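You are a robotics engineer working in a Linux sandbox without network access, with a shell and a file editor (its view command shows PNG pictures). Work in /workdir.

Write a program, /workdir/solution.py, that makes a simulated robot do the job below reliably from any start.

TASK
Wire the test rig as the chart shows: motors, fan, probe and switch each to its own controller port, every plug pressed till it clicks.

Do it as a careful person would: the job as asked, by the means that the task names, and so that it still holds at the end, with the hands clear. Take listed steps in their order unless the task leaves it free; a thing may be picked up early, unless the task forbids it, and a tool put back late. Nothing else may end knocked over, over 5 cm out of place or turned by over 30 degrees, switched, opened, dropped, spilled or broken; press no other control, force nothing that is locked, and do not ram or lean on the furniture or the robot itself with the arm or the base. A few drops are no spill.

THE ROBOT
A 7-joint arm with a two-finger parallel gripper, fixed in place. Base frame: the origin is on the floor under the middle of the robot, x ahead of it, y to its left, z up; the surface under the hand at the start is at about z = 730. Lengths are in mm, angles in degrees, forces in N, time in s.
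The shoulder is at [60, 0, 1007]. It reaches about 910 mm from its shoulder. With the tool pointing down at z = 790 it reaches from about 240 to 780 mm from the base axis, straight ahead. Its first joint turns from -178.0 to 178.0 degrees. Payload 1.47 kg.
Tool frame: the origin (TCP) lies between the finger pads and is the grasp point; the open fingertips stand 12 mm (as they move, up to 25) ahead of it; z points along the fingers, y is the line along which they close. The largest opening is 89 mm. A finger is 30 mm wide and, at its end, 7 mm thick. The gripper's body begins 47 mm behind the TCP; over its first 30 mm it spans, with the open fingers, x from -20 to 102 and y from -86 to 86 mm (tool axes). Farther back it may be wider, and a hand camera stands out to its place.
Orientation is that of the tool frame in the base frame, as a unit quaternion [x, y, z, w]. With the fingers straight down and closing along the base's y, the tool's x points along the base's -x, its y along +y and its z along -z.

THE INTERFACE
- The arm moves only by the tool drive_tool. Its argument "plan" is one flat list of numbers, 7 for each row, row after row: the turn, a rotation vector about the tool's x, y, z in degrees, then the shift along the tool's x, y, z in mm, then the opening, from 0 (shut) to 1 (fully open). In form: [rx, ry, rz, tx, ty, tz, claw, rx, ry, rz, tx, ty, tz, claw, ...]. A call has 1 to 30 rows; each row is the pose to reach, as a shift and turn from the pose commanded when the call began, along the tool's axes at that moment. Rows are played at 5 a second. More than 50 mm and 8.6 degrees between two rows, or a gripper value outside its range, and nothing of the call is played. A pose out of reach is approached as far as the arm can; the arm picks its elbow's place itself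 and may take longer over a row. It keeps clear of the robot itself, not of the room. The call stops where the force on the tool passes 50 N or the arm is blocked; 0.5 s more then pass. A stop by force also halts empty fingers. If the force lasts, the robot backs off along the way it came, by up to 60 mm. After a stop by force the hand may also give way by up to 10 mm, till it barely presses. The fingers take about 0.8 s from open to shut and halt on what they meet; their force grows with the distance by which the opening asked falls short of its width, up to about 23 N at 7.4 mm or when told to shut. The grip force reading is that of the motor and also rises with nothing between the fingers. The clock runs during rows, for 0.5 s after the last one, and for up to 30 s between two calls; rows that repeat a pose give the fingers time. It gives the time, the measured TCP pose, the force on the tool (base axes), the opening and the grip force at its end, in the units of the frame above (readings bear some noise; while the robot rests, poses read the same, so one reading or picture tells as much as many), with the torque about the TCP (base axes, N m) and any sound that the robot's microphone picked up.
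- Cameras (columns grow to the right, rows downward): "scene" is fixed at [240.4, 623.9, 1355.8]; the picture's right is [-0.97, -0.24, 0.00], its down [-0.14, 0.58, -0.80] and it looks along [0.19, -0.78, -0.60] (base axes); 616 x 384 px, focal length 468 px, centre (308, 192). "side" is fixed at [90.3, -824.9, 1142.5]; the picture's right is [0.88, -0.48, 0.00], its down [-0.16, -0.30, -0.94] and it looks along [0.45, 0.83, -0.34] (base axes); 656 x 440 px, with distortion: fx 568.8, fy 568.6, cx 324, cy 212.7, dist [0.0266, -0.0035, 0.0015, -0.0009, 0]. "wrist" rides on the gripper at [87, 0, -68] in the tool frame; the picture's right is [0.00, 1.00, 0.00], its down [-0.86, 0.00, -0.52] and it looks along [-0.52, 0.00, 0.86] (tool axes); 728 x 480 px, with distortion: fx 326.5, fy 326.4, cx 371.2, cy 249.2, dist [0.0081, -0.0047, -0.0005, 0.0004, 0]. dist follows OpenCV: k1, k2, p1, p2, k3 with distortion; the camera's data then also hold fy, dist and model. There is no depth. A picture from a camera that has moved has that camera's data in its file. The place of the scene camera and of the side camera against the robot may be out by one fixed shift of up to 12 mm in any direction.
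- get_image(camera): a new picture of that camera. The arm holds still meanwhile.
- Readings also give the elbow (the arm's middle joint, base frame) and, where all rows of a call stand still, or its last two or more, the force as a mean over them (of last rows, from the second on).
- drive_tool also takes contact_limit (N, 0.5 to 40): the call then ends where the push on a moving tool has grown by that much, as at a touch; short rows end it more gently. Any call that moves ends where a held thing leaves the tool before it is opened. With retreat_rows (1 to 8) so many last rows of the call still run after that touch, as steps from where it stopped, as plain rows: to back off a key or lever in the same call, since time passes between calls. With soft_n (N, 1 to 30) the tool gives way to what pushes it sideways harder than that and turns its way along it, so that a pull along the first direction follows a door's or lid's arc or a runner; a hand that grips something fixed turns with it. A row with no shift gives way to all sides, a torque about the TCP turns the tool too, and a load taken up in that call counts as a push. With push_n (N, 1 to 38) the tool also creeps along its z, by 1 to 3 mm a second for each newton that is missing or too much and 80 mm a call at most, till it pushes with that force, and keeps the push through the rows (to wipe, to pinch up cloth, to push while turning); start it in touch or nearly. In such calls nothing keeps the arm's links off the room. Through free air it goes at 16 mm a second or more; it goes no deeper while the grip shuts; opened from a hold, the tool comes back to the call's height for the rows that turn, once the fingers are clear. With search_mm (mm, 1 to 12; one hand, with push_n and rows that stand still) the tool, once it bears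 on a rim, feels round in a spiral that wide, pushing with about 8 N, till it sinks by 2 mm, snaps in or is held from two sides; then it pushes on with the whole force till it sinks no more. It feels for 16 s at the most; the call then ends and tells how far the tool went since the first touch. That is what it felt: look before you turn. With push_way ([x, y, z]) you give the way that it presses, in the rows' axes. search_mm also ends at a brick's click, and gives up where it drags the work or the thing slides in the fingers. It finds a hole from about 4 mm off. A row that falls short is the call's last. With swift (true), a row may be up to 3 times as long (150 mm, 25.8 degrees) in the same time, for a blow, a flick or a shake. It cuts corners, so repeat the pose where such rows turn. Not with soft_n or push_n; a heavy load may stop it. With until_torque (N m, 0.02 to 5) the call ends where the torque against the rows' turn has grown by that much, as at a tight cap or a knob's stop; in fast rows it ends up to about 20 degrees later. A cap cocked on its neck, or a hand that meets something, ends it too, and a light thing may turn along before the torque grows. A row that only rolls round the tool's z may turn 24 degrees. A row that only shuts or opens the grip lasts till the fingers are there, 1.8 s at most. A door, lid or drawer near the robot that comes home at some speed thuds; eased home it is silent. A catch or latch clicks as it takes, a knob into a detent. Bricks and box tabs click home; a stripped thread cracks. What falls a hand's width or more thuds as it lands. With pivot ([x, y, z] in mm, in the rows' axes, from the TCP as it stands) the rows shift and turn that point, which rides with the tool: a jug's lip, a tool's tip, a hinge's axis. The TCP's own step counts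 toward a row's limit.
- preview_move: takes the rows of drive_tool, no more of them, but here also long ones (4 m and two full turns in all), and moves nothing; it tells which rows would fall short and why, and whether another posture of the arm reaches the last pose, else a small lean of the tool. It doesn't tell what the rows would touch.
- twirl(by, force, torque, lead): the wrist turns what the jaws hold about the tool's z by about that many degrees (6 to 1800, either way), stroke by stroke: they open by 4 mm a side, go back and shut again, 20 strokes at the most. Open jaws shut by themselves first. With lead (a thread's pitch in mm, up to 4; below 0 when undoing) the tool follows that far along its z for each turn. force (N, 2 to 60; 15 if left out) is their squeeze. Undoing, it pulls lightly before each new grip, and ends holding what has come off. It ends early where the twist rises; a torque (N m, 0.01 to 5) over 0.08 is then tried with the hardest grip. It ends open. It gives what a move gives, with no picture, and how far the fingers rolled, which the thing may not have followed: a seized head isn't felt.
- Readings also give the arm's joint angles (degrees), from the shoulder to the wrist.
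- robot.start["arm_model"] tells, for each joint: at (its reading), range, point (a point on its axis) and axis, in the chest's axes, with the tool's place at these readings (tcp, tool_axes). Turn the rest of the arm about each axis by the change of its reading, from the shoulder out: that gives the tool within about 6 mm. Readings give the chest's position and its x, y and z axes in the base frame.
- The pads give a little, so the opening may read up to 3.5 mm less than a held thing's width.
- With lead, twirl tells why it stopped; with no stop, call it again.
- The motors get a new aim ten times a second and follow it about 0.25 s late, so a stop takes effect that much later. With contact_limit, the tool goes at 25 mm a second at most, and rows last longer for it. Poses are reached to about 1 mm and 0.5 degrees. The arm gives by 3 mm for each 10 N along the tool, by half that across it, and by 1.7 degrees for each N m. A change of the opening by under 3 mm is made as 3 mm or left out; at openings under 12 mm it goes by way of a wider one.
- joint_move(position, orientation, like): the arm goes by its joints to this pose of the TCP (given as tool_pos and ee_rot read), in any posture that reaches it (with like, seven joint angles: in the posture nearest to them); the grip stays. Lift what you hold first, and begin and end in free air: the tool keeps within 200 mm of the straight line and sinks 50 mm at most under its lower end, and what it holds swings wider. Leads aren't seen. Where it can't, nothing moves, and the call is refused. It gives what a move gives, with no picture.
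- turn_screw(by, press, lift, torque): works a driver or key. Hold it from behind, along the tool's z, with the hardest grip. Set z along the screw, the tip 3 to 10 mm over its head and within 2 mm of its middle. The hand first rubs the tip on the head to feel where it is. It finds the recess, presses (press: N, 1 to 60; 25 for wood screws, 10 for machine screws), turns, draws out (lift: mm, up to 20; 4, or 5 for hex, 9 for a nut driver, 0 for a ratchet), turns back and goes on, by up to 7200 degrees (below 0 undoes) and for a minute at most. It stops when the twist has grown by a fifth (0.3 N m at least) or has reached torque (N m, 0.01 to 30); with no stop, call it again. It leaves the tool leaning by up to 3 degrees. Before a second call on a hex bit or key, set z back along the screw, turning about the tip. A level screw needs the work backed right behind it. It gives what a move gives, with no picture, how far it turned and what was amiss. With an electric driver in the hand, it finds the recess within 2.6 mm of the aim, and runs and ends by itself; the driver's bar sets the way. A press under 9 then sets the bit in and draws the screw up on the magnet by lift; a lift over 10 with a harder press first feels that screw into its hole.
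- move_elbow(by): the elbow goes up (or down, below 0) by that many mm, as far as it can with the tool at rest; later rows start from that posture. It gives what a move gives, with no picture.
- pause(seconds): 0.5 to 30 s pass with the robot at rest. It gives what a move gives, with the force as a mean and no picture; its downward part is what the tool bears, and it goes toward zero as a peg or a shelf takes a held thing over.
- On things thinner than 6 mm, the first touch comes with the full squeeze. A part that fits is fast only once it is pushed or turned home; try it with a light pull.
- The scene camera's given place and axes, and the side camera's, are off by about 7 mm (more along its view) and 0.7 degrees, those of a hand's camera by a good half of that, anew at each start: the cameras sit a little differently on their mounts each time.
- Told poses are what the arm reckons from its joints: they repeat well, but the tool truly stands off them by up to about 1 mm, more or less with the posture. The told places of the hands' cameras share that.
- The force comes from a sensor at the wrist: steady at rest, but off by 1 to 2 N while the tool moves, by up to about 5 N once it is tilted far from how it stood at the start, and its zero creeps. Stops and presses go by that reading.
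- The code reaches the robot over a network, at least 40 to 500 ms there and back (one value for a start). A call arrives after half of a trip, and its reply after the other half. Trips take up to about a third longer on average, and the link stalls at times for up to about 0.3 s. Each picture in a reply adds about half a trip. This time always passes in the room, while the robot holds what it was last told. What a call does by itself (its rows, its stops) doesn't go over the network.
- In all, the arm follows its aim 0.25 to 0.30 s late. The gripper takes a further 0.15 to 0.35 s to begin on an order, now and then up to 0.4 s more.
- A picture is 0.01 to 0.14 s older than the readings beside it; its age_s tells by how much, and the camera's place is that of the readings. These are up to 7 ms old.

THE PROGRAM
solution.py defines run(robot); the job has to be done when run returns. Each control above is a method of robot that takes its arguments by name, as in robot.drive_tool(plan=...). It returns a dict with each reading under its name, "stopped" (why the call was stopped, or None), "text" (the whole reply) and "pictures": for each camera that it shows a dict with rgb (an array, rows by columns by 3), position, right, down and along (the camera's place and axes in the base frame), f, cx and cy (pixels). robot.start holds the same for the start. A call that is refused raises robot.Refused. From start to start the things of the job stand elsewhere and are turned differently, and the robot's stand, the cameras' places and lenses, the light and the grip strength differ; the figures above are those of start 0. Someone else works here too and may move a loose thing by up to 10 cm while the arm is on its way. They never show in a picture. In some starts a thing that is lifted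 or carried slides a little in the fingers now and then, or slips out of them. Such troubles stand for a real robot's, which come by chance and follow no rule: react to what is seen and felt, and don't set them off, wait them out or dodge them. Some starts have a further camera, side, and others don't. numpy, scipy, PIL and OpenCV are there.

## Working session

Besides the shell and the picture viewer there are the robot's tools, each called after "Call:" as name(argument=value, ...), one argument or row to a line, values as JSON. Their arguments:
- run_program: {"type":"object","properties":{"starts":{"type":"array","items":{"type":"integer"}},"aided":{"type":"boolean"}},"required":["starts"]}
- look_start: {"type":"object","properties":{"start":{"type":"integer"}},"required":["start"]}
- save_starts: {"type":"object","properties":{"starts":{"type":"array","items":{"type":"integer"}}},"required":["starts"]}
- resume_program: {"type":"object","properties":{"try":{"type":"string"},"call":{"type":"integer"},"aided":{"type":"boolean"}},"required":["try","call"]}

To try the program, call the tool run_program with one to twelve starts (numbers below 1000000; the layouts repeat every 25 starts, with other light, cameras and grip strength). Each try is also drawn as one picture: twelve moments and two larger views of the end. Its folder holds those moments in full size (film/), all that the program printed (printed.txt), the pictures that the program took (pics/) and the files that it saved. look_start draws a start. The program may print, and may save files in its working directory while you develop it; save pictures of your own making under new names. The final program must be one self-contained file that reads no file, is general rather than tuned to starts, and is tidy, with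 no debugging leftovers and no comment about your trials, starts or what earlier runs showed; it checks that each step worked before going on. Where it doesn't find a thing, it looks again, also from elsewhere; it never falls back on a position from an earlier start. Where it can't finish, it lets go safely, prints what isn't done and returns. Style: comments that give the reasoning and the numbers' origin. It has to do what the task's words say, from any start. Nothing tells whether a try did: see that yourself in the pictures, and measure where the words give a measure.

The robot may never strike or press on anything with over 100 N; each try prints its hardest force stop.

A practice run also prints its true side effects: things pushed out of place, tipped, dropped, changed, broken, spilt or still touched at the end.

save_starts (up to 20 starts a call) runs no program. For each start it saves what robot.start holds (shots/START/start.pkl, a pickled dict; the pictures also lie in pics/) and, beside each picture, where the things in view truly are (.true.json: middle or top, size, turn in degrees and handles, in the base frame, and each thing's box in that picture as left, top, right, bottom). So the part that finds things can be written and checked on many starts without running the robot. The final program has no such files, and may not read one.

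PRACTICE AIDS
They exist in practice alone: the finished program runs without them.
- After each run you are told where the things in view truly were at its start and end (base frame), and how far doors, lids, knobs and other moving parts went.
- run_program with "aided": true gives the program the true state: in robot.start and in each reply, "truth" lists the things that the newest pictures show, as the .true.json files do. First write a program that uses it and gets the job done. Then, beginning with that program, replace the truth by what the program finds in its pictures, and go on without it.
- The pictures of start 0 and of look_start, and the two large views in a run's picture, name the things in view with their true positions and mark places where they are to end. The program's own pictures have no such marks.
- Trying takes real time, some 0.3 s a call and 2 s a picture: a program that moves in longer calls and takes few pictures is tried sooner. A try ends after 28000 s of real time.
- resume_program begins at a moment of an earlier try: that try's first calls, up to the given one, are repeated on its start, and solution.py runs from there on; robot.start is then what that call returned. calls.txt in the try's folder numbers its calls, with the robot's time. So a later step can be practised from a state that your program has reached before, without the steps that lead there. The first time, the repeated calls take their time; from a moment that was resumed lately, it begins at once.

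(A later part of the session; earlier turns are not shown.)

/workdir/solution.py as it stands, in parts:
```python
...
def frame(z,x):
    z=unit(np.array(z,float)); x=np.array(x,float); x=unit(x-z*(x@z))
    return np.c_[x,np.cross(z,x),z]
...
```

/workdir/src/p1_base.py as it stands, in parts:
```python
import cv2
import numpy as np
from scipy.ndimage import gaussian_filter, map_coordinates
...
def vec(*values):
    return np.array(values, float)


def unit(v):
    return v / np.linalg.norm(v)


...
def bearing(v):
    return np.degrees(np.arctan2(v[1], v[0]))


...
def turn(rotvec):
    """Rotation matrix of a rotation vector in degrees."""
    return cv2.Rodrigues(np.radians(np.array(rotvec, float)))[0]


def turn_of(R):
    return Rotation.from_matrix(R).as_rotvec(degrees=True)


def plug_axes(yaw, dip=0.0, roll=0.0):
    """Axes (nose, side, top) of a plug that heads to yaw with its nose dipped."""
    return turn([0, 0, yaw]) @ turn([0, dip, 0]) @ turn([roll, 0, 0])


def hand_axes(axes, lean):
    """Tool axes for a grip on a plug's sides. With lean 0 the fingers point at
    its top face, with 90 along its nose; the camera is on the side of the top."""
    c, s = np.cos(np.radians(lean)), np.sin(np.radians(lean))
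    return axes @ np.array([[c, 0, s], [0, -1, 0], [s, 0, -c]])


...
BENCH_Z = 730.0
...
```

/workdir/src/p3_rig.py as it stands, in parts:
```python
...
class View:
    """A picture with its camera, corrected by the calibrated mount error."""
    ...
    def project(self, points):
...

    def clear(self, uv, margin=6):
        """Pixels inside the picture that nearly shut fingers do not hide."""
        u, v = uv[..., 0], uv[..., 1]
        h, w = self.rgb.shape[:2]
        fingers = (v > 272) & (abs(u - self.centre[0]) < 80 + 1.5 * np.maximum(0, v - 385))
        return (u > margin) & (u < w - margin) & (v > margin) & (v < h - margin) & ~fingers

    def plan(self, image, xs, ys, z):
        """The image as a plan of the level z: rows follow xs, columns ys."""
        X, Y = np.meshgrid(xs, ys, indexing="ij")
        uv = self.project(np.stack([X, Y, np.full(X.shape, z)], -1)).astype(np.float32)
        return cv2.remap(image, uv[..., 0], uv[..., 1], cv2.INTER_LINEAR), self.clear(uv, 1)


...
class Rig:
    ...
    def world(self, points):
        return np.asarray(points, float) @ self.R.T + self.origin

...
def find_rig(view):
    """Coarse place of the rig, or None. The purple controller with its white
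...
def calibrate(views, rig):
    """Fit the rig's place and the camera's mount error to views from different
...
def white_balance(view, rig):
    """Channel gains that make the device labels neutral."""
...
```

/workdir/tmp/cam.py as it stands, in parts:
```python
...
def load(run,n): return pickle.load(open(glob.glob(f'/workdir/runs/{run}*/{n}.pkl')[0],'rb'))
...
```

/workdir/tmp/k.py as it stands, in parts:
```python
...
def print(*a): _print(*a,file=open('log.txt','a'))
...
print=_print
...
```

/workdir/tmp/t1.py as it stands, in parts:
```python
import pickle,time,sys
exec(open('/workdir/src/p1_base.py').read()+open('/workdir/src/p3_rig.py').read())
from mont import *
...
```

View /workdir/tmp/a.png

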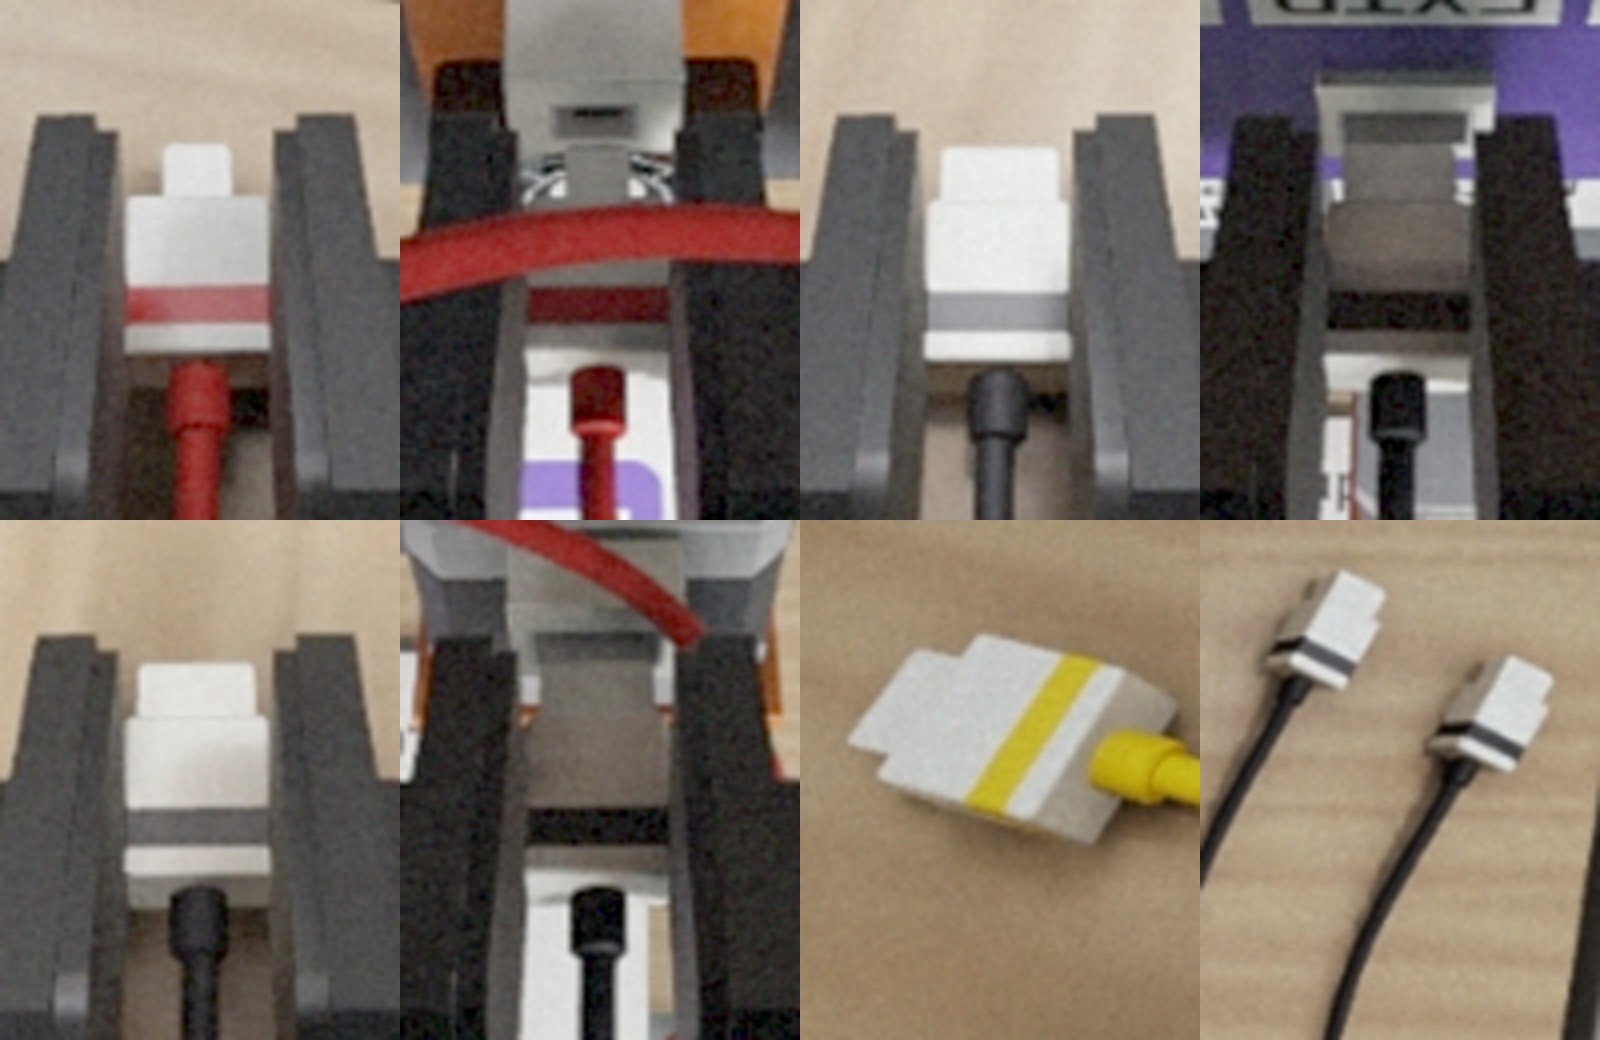

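```bash
cd /workdir && ls runs/010_start0/pics | head -8 && cat runs/010_start0/pics/$(ls runs/010_start0/pics | grep wrist.json | sed -n 2p) | tr -d ' \n' && echo && head -c 1500 runs/010_start0/calls.txt && echo && sed -n 1,60p runs/010_start0/log.txt | cut -c1-190 && python -c "
import pickle
d=pickle.load(open('shots/0/start.pkl','rb'));print(d['arm_model'])"
```

```text
053_side.json
053_side.png
054_side.json
054_side.png
067_wrist.json
067_wrist.png
075_side.json
075_side.png
{"position":[495.2,19.0,829.6],"right":[0.0004,1.0,0.0069],"down":[0.5689,-0.0059,0.8224],"along":[0.8224,0.0036,-0.5689],"f":326.5,"cx":371.2,"cy":249.2,"fy":326.4,"dist":[0.0081,-0.0047,-0.0005,0.0004,0],"model":"radial","age_s":0.043}
1 2.2 s joint_move
2 4.7 s drive_tool
3 6.7 s joint_move
4 9.0 s joint_move
5 10.4 s drive_tool
6 12.7 s drive_tool
7 13.7 s drive_tool
8 14.1 s get_image
9 17.0 s drive_tool
10 18.2 s drive_tool
11 18.6 s get_image
12 21.5 s joint_move
13 23.6 s joint_move
14 25.7 s joint_move
15 28.2 s joint_move
16 29.5 s drive_tool
17 30.6 s drive_tool
18 31.7 s drive_tool
19 32.7 s drive_tool
20 33.1 s get_image
21 34.8 s drive_tool
22 36.2 s drive_tool
23 37.7 s drive_tool
24 39.2 s drive_tool
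25 40.6 s drive_tool
26 42.1 s drive_tool
27 43.6 s drive_tool
28 45.0 s drive_tool
29 46.5 s drive_tool
30 48.0 s drive_tool
31 49.5 s drive_tool
32 50.9 s drive_tool
33 52.4 s drive_tool
34 53.9 s drive_tool
35 55.3 s drive_tool
36 56.8 s drive_tool
37 57.2 s get_image
38 60.1 s drive_tool
39 61.2 s drive_tool
40 61.5 s get_image
41 63.4 s drive_tool
42 63.8 s get_image
43 64.3 s get_image
44 66.5 s drive_tool
45 70.6 s joint_move
46 74.9 s joint_move
47 76.5 s joint_move
48 78.0 s joint_move
49 79.5 s drive_tool
50 81.8 s drive_tool
51 82.8 s drive_tool
52 85.3 s drive_tool
53 85.7 s get_image
54 87.0 s drive_tool
55 88.6 s joint_move
56 90.4 s joint_move
57 92.6 s joint_move
58 94.2 s joint_move
59 94.6 s get_image
60 97.0 s drive_tool
61 98.1 s drive_tool
62 99.2 s drive_tool
63 100.2 s drive_tool
64 100.6 s get_image
65 104.8 s drive_tool
66 107.1 s drive_tool
67 108.7 s drive_tool
68 110.4 s drive_tool
69 110.7 s get_image
70 111.3 s get_image
71 113.5 s drive_tool
72 117.7 s joint_move
73 
go [378.7 -81.1 923.4] err [ 0.   0.  -0.1] 0.11 F [0.8, 0.9, -0.3] op 29.2 0.1 q [33.7, -65.7, -53.9, 163.8, -59.6, 53.6, -155.3]
want [ -0. -14.  -0. 135.  -0.  59.  -0.] 0.0
jm [450.   0. 950.] err [-0.3  0.2 -0.4] q [1.0, -14.1, -1.0, 134.7, -0.2, 59.5, 0.5] None 70.6
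want [  58.   62. -119.  141.   51.   84.   82.] 0.0
jm [ 302.9 -235.3  934.6] err [0.2 0.  0.1] q [57.8, 62.4, -118.5, 140.9, 51.3, 84.4, 81.5] None 74.9
want [ 52.  62. -94. 129.  30.  81. 103.] 0.0
jm [ 302.9 -235.3  884.6] err [-0.1 -0.4 -0.2] q [52.0, 61.2, -94.0, 128.9, 29.2, 81.0, 103.0] None 76.5
want [ 39.  73. -72. 113.  17.  90. 116.] 0.0
jm [ 302.9 -235.3  824.6] err [-0.1 -0.2  0.1] q [38.4, 72.1, -70.9, 112.3, 15.8, 90.2, 116.1] None 78.0
go [ 302.9 -235.3  760.6] err [ 0.1  0.2 -0.2] 0.36 F [0.3, -1.5, -0.5] op 29.2 0.0 q [35.3, 76.5, -64.3, 110.4, 20.8, 85.9, 119.7]
STOP stopped in row 7: the force on the tool changed by as much as was asked; the commanded pose now lies on the row's line, as far along as the tool got
go [ 302.9 -235.3  750.6] err [0.1 0.3 3.2] 0.36 F [0.4, -1.6, 0.0] op 29.2 0.4 q [35.0, 77.0, -63.6, 110.0, 21.2, 85.6, 120.0]
[303.0, -235.0, 753.8] [ 302.91494013 -235.31213176  754.57159794]
go [ 303.  -235.   754.5] err [ 0.1 -0.1  0.3] 0.47 F [0.9, -1.7, -0.6] op 29.2 0.2 q [34.5, 76.8, -63.7, 109.6, 21.1, 86.1, 119.8]
go [ 303.  -235.   754.5] err [0.2 0.  0.2] 0.38 F [0.3, -1.3, -0.6] op 14.0 23.0 q [34.3, 77.1, -63.5, 109.2, 20.9, 86.5, 119.9]
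go [ 303.  -235.   794.5] err [-0.1 -0.7  0.7] 0.33 F [0.4, -1.5, -0.5] op 14.0 22.6 q [36.7, 73.5, -67.6, 111.6, 17.9, 88.1, 118.0]
want [ 59.  58. -89. 131.  44.  75. 110.] 0.0
jm [ 377.5 -171.5  828.6] err [ 0.1  0.7 -0.3] q [59.4, 57.4, -88.7, 131.1, 43.7, 74.4, 110.4] None 88.6
want [  85.   48. -105.  150.   83.   57.   93.] 0.0
jm [ 452.  -108.   862.7] err [-0.1 -0.1  0.5] q [84.8, 48.2, -105.3, 150.3, 82.9, 56.6, 93.1] None 90.4
want [ 85.  48. -94. 140.  83.  49. 112.] 0.0
jm [526.4 -44.4 862.7] err [-0.7 -0.7  0.1] q [84.7, 46.7, -93.5, 140.0, 82.5, 48.1, 112.1] None 92.6
want [ 79.  53. -84. 126.  81.  47. 131.] 0.0
jm [600.9  19.1 862.7] err [-0.1 -0.7 -0.4] q [78.7, 50.5, -82.3, 125.7, 78.8, 45.0, 131.5] None 94.2
go [600.9  19.1 802.7] err [1.  1.6 0.5] 0.43 F [0.8, 0.9, -0.5] op 14.0 22.9 q [73.0, 53.4, -72.5, 125.2, 89.3, 40.7, 125.2]
go [600.9  19.1 802.7] err [-0.3 -0.4  0.6] 0.33 F [0.5, 0.9, -0.3] op 14.0 22.8 q [73.2, 53.6, -72.7, 125.3, 88.5, 40.7, 125.6]
go [600.9  19.1 802.7] err [-0.4  0.  -0.7] 0.26 F [0.7, 0.9, -0.3] op 14.0 22.9 q [73.2, 53.5, -72.4, 125.6, 89.6, 40.2, 124.8]
go [600.9  19.1 802.7] err [0.9 0.  0.6] 0.48 F [0.5, 0.8, -0.1] op 14.0 22.6 q [72.9, 53.2, -72.5, 125.3, 89.3, 40.7, 124.9]
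STOP stopped in row 15: the force on the tool changed by as much as was asked; the commanded pose now lies on the row's line, as far along as the tool got
go [600.9  19.1 780.7] err [ 3.4 -0.4 14.7] 1.5 F [-0.6, 1.2, 2.5] op 14.0 23.0 q [71.7, 53.4, -70.5, 125.1, 92.4, 38.9, 122.7]
time: 104.8
tool_pos: [604.3, 18.7, 795.4]
ee_rot: [0.002, 0.976, 0.004, 0.22]
contact_force: [-0.6, 1.2, 2.5]
moment: [-0.12, 0.03, -0.1]
opening: 14.0
grasp_force: 23.0
joint angles: [71.7, 53.4, -70.5, 125.1, 92.4, 38.9, 122.7]
elbow: [183.9, 218.2, 1167.9]
joints allow a turn about the tool's z of: [50.0, -300.0]
chest position: [-0.1, 0.1, 1007.0]
chest axes: [[1.0, 0.0, 0.0001], [0.0, 1.0, 0.0], [-0.0001, 0.0, 1.0]]
stopped in row 15: the force on the tool changed by as much as was asked; the commanded pose now lies on the row's line, as far along as the tool got [600.92840206  19.1        792.73758679]
go [604.3  18.7 795.4] err [ 0.1  0.1 -1. ] 0.28 F [0.7, 0.6, -0.3] op 24.1 0.0 q [71.6, 53.5, -70.4, 124.9, 92.1, 38.9, 122.9]
go [604.3  18.7 915.4] err [ 0.3  0.  -0.9] 0.16 F [0.4, 0.8, -0.3] op 24.1 0.1 q [82.6, 47.5, -89.7, 124.7, 72.4, 47.7, 135.3]
go [454.3  18.7 915.4] err [0.3 0.  0.1] 0.23 F [0.5, 1.2, 0.2] op 24.1 0.1 q [118.3, 55.4, -115.6, 153.6, 72.1, 50.3, 133.7]
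go [454.3  18.7 915.4] err [ 0.4  0.4 -0. ] 0.28 F [0.5, 0.9, 0.0] op 29.2 0.1 q [118.2, 55.4, -115.6, 153.5, 71.8, 50.6, 133.8]
want [ -0. -14.  -0. 135.  -0.  59.  -0.] 0.0
jm [450.   0. 950.] err [-0.1  0.4  0.4] q [0.4, -14.1, -0.3, 134.6, -0.1, 59.5, 0.1] None 117.7
want [-101.   79.  129.  153.  -51.   96.  -43.] 0.0
jm [315.1  34.2 934.6] err [0.3 0.4 0.1] q [-100.2, 79.6, 128.5, 152.8, -50.9, 96.7, -42.4] None 121.6
want [-123.   78.  105.  156.  -38.   73.  -74.] 0.0
jm [315.1  34.2 884.6] err [ 0.  -0.1  0.2] q [-123.1, 78.2, 104.8, 156.1, -38.2, 73.0, -73.8] None 123.3
want [-116.   66.   74.  148.  -14.   64. -112.] 0.0
jm [315.1  34.2 824.6] err [-0.2  0.  -0.1] q [-115.8, 65.7, 74.2, 148.4, -14.0, 63.8, -111.3] None 125.1
go [315.1  34.2 760.6] err [0.5 0.5 0.2] 0.18 F [0.5, 1.2, -3.2] op 29.2 0.1 q [-108.1, 68.7, 62.0, 145.0, -19.9, 58.2, -115.3]
STOP stopped in row 7: the force on the tool changed by as much as was asked; the commanded pose now lies on the row's line, as far along as the tool got
go [315.1  34.2 750.6] err [0.9 0.  3.7] 0.2 F [0.4, 1.2, -2.7] op 29.2 0.0 q [-107.3, 69.2, 60.9, 144.5, -20.5, 57.6, -115.7]
[316.0, 34.2, 754.3] [315.0523226   34.15260749 754.57159794]
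go [316.   34.2 755. ] err [-0.2 -0.1 -0.2] 0.6 F [0.5, 1.4, -3.5] op 29.2 0.1 q [-107.6, 69.5, 60.8, 144.4, -20.4, 57.9, -116.2]
{'at': [68.91, -42.58, -36.22, 132.42, -23.68, 84.62, -137.09], 'range': [[-175.0, 175.0], [-116.0, 118.0], [-175.0, 175.0], [-3.0, 181.0], [-175.0, 175.0], [-95.0, 178.0], [-175.0, 175.0]], 'point': [[60.0, 0.0, 0.0], [60.0, 0.0, 0.0], [-11.4, -185.0, 215.7], [28.8, -167.0, 244.4], [304.6, 46.9, 283.0], [304.6, 46.9, 283.0], [360.2, 98.7, 186.0]], 'axis': [[0.0, 0.0, 1.0], [-0.933, 0.3599, 0.0], [-0.2435, -0.6313, 0.7363], [-0.5962, 0.6962, 0.3998], [0.729, 0.678, -0.0937], [-0.681, 0.7322, -0.0002], [0.0002, 0.0, -1.0]], 'slides': [False, False, False, False, False, False, False], 'tcp': [360.3, 98.7, 36.2], 'tool_axes': [[-1.0, -0.0003, -0.0002], [-0.0003, 1.0, 0.0], [0.0002, 0.0, -1.0]]}
```

```bash
cd /workdir && cat e7.py && cut -c1-200 runs/013_start0/log.txt | grep -v '^go' | head -50; grep -v '^go' runs/012_start0/log.txt | cut -c1-160 | head -50
```

```text
AA=66;SS=12
def tcp_for(sh,d,u,a=AA,s=SS):
    R=grip_frame(d,u,a); return sh-s*d-4.3*u-R@V(-15,0,25),R
def run(robot):
    A=Arm(robot);A.claw=0
    p0,R=tcp_for(V(620.5,19.1,764),-UP,V(-1,0,0))
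    A.pic('b0')
    for n,off in enumerate(((2.0,0),(-2.2,0.5),(0.5,-2))):
      p=p0+V(*off,0)
      A.sync();A.go(p+UP*11,R);A.sync();A.go(p+UP*9,R);s='';t=A.last['time']
      A.last=r=robot.drive_tool(plan=[0,0,0,0,0,0,0]*3,push_n=6,search_mm=3.5,push_way=(R.T@-UP).tolist())
      _print(off,round(r['time']-t,1),(V(*r['tool_pos'])-p0).round(1),r['contact_force'],r['text'].split('0]]')[-1][-300:])
      A.sync();p=A.p.copy()
      for k in range(0):
        A.sync();A.go(V(p[0],p[1],A.p[2]-3),R,hold=1);mp,mR=A.meas()
        s+='(%.1f %.1f %.1f|%.0f %.0f %.0f)'%(*(mp-p0),*A.last['contact_force'])
        f=A.last['contact_force'][2]
        if f>20 or A.last.get('heard'): break
      _print(off,s,A.last.get('heard'))
      for k in range(6):
        A.sync();A.go(V(p[0],p[1],A.p[2]+6),R);mp,mR=A.meas()
        if mp[2]>p0[2]+9: break
      A.pic(f'b{n+1}')
```

```bash
cd /workdir && cat > src/p2_arm.py <<'EOF'


# ---------------------------------------------------------------- the arm

class Trouble(Exception):
    """A step did not work; the job tries again from a fresh look."""


class Kinematics:
    """The arm's joints. Postures are chosen here, because a chain of straight
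    moves would wind the wrist up against its limits."""

    def __init__(self, start):
        model = start["arm_model"]
        chest, axes = vec(*start["chest position"]), np.array(start["chest axes"], float)
        self.zero = np.array(model["at"], float)
        self.points = model["point"] @ axes + chest
        self.axes = np.array([unit(a) for a in model["axis"] @ axes])
        self.tcp = model["tcp"] @ axes + chest
        self.R = Rotation.from_matrix((model["tool_axes"] @ axes).T).as_matrix()
        self.low, self.high = np.array(model["range"], float).T + [[4], [-4]]
        # Elbow and wrist stay bent one way and short of folding onto themselves.
        self.low[[3, 5]], self.high[[3, 5]] = (8, 10), (163, 140)

    def forward(self, q):
        """TCP, tool axes, and a point and the direction of each joint's axis."""
        R, shift = np.eye(3), np.zeros(3)
        points, axes = np.zeros((7, 3)), np.zeros((7, 3))
        for i, angle in enumerate(q - self.zero):
            points[i], axes[i] = R @ self.points[i] + shift, R @ self.axes[i]
            R = R @ turn(angle * self.axes[i])
            shift = points[i] - R @ self.points[i]
        return R @ self.tcp + shift, R @ self.R, points, axes

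    def off_centre(self, q):
        return (2 * q - self.low - self.high) / (self.high - self.low)

    def inverse(self, p, R, q, rounds=30):
        """Posture near q for a pose, or None. Spare freedom shuns the limits."""
        for k in range(rounds):
            tcp, now, points, axes = self.forward(q)
            error = np.r_[(p - tcp) / 300, cv2.Rodrigues(R @ now.T)[0].ravel()]
            J = np.r_[np.cross(axes, tcp - points).T / 300, axes.T]
            pull = -0.3 * self.off_centre(q) ** 5 * (k < rounds - 6)
            free = np.ones(7)
            for _ in range(2):
                Jf = J * free
                inverse = Jf.T @ np.linalg.inv(Jf @ Jf.T + 1e-4 * np.eye(6))
                step = inverse @ error + pull * free - inverse @ (Jf @ pull)
                free = free * ~(((q <= self.low) & (step < 0)) | ((q >= self.high) & (step > 0)))
            q = np.clip(q + np.degrees(step * min(1, 0.4 / (abs(step).max() + 1e-9))), self.low, self.high)
        return q if np.linalg.norm(error) < 0.003 else None

    def strain(self, q):
        """Small for a posture with room in every joint and the elbow high."""
        points = self.forward(q)[2]
        return (self.off_centre(q) ** 6).sum() + max(0, BENCH_Z + 300 - points[3, 2]) / 50

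    def postures(self, poses, now, key=0):
        """The least strained unbroken chain of postures through the poses, solved
        outward from the one numbered key; None if there is none."""
        az = bearing(poses[key][0])
        seeds = [now, vec(az, 0, 0, 120, 0, 60, 0)]
        for s in (1, -1):
            seeds += [vec(az, 20, 0, 120, -s * 90, 70, s * 150),
                      vec(az + s * 50, 50, -s * 50, 120, -s * 30, 60, s * 140),
                      vec(az - s * 40, 50, s * 50, 100, -s * 50, 120, s * 160)]
        best = (4.0, None)
        for seed in seeds:
            chain = {}
            for i in [*range(key, len(poses)), *range(key - 1, -1, -1)]:
                near = seed if i == key else chain[i - 1 if i > key else i + 1]
                q = self.inverse(*poses[i], near, 36 if i == key else 20)
                if q is None or (i != key and abs(q - near).max() > 75):
                    break
                chain[i] = q
            else:
                cost = max(map(self.strain, chain.values())) + abs(chain[0] - now).max() / 600
                if cost < best[0]:
                    best = (cost, [chain[i] for i in range(len(poses))])
        return best[1]


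class Arm:
    """Moves in base coordinates, and the newest readings."""

    def __init__(self, robot):
        self.robot = robot
        self.kinematics = Kinematics(robot.start)
        self.sounds = []
        self.note(robot.start)
        self.claw = min(1.0, self.opening / FULL_OPENING)

    def note(self, reply):
        self.p = vec(*reply["tool_pos"])
        self.R = Rotation.from_quat(reply["ee_rot"]).as_matrix()
        self.q = vec(*reply["joint angles"])
        self.force = vec(*reply["contact_force"])
        self.opening = reply["opening"]
        self.stopped = reply.get("stopped")
        self.sounds += re.findall(r"snap|pop", str(reply.get("heard")))
        log("   t%.0f" % reply["time"], self.p, "F", self.force, "op", self.opening, "q", self.q.round().astype(int), reply.get("heard") or "", (self.stopped or "")[:50])  #dev

    def shift(self, by, turned=(0, 0, 0), step=30.0, hold=0, **options):
        """Straight move in rows of at most step mm and 7 degrees. False if stopped."""
        whole = np.r_[self.R.T @ turned, self.R.T @ by]
        rows = max(1, int(np.ceil(max(np.linalg.norm(by) / step, np.linalg.norm(turned) / 7))))
        rows = min(rows, 30 - hold)
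        plan = [[*(whole * min(k + 1, rows) / rows), self.claw] for k in range(rows + hold)]
        self.note(self.robot.drive_tool(plan=np.ravel(plan).tolist(), **options))
        return not self.stopped

    def move(self, p, R=None, **options):
        """Measured from where the tool is, so each move also takes out the last one's error."""
        return self.shift(p - self.p, turn_of((self.R if R is None else R) @ self.R.T), **options)

    def grip(self, opening):
        if opening / FULL_OPENING != self.claw:
            self.claw = opening / FULL_OPENING
            self.shift(np.zeros(3), hold=3)

    def swing(self, q, halvings=2):
        """By the joints to the posture q; a refused move is tried in halves."""
        p, R = self.kinematics.forward(q)[:2]
        try:
            self.note(self.robot.joint_move(position=p.tolist(), like=q.tolist(),
                                            orientation=Rotation.from_matrix(R).as_quat().tolist()))
        except self.robot.Refused as refusal:
            log("refused", q, refusal)  #dev
            if not halvings:
                raise Trouble(f"the arm refused a move ({refusal})") from None
            self.swing((self.q + q) / 2, halvings - 1)
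            self.swing(q, halvings - 1)
        if self.stopped:
            raise Trouble("the arm met something on its way")

    def picture(self):
        reply = self.robot.get_image(camera="wrist")
        shot = {**reply["pictures"]["wrist"], "tcp": self.p, "tool": self.R, "opening": self.opening}
        keep(shot, reply)  #dev
        return shot
EOF
python - <<'EOF'
s=open('/workdir/src/p1_base.py').read()
s=s.replace("import cv2\n","import re\n\nimport cv2\n",1)
s+='''

# The hand: tool frame.
FULL_OPENING = 89.0
CAMERA = vec(87, 0, -68)
'''
open('/workdir/src/p1_base.py','w').write(s)
s=open('/workdir/src/p3_rig.py').read()
old=s[s.index("    def clear(self, uv, margin=6):"):s.index("    def plan(self")]
new='''    def clear(self, uv, margin=6):
        """Pixels inside the picture that the fingers do not hide. Their outline
        was read off pictures; the linkage flares out from row 385 on."""
        u, v = uv[..., 0], uv[..., 1]
        h, w = self.rgb.shape[:2]
        opening = self.picture["opening"]
        aside = abs(u - self.project(self.picture["tcp"])[0])
        fingers = (v > 272) & (aside > 1.15 * opening - 4) & (aside < 62 + 1.3 * (opening + np.maximum(0, v - 385)))
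        return (u > margin) & (u < w - margin) & (v > margin) & (v < h - margin) & ~fingers

'''
s=s.replace(old,new)
open('/workdir/src/p3_rig.py','w').write(s)
EOF
cat > src/dev.py <<'EOF'


import pickle, time
np.set_printoptions(suppress=True, linewidth=220, precision=1)
_SHOTS = [0]
def log(*a):
    print(*a, file=open('log.txt', 'a'))
def keep(shot, reply):
    _SHOTS[0] += 1
    shot['n'] = _SHOTS[0]
    pickle.dump({**shot, 'truth': reply.get('truth')}, open('v%03d.pkl' % _SHOTS[0], 'wb'))
    log('PIC', _SHOTS[0])
EOF
cat > build.py <<'EOF'
import sys,re,glob
# usage: build.py final | build.py [extra.py ...]
parts=sorted(glob.glob('/workdir/src/p[0-9]*.py'))
src=[open(p).read() for p in parts]
if sys.argv[1:]==['final']:
    s=''.join(l for l in ''.join(src).splitlines(True) if not l.rstrip().endswith('#dev'))
else:
    s=src[0]+open('/workdir/src/dev.py').read()+''.join(src[1:])+''.join('\n\n'+open(f).read() for f in sys.argv[1:])
open('/workdir/solution.py','w').write(s)
compile(s,'solution.py','exec');print(len(s.splitlines()),'lines')
EOF
cat > e8.py <<'EOF'
def view_pose(target, distance, yaw, lean):
    R = hand_axes(plug_axes(yaw), lean)
    return target - R @ (CAMERA + distance * vec(-0.33, 0, 0.944)), R

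def run(robot):
    arm = Arm(robot); K = arm.kinematics
    arm.grip(0)
    def look(*a):
        pose = view_pose(*a)
        q = K.postures([pose], arm.q)
        log('want', pose[0], q)
        if q is None: return None
        lows = [K.forward(arm.q + (q[0] - arm.q) * t)[0] for t in np.linspace(0, 1, 9)]
        log('lowest', min(l[2] for l in lows), 'nearest', min(np.hypot(*l[:2]) for l in lows))
        arm.swing(q[0])
        return View(arm.picture())
    v = look(vec(520, 10, 740), 400, 0, 19)
    rig = find_rig(v)
    print(rig and rig.pose)
    rig = calibrate([v], rig)[0]
    views = [look(rig.world(t), *a) for t, *a in (((40, 0, 25), 270, 80, 5), ((40, 0, 25), 270, 150, 0), ((40, 0, 25), 270, -80, 5),
              ((60, -210, 5), 370, 0, 19), ((60, 170, 5), 370, 0, 19), ((-150, 130, 5), 300, 0, 19), ((-150, -190, 5), 300, 0, 19))]
    views = [v for v in views if v]
    rig, mount, e = calibrate(views, rig)
    print(rig.pose, mount.round(2).tolist(), e, white_balance(views[0], rig).round(2).tolist())
EOF
python build.py e8.py
```

```text
464 lines
```

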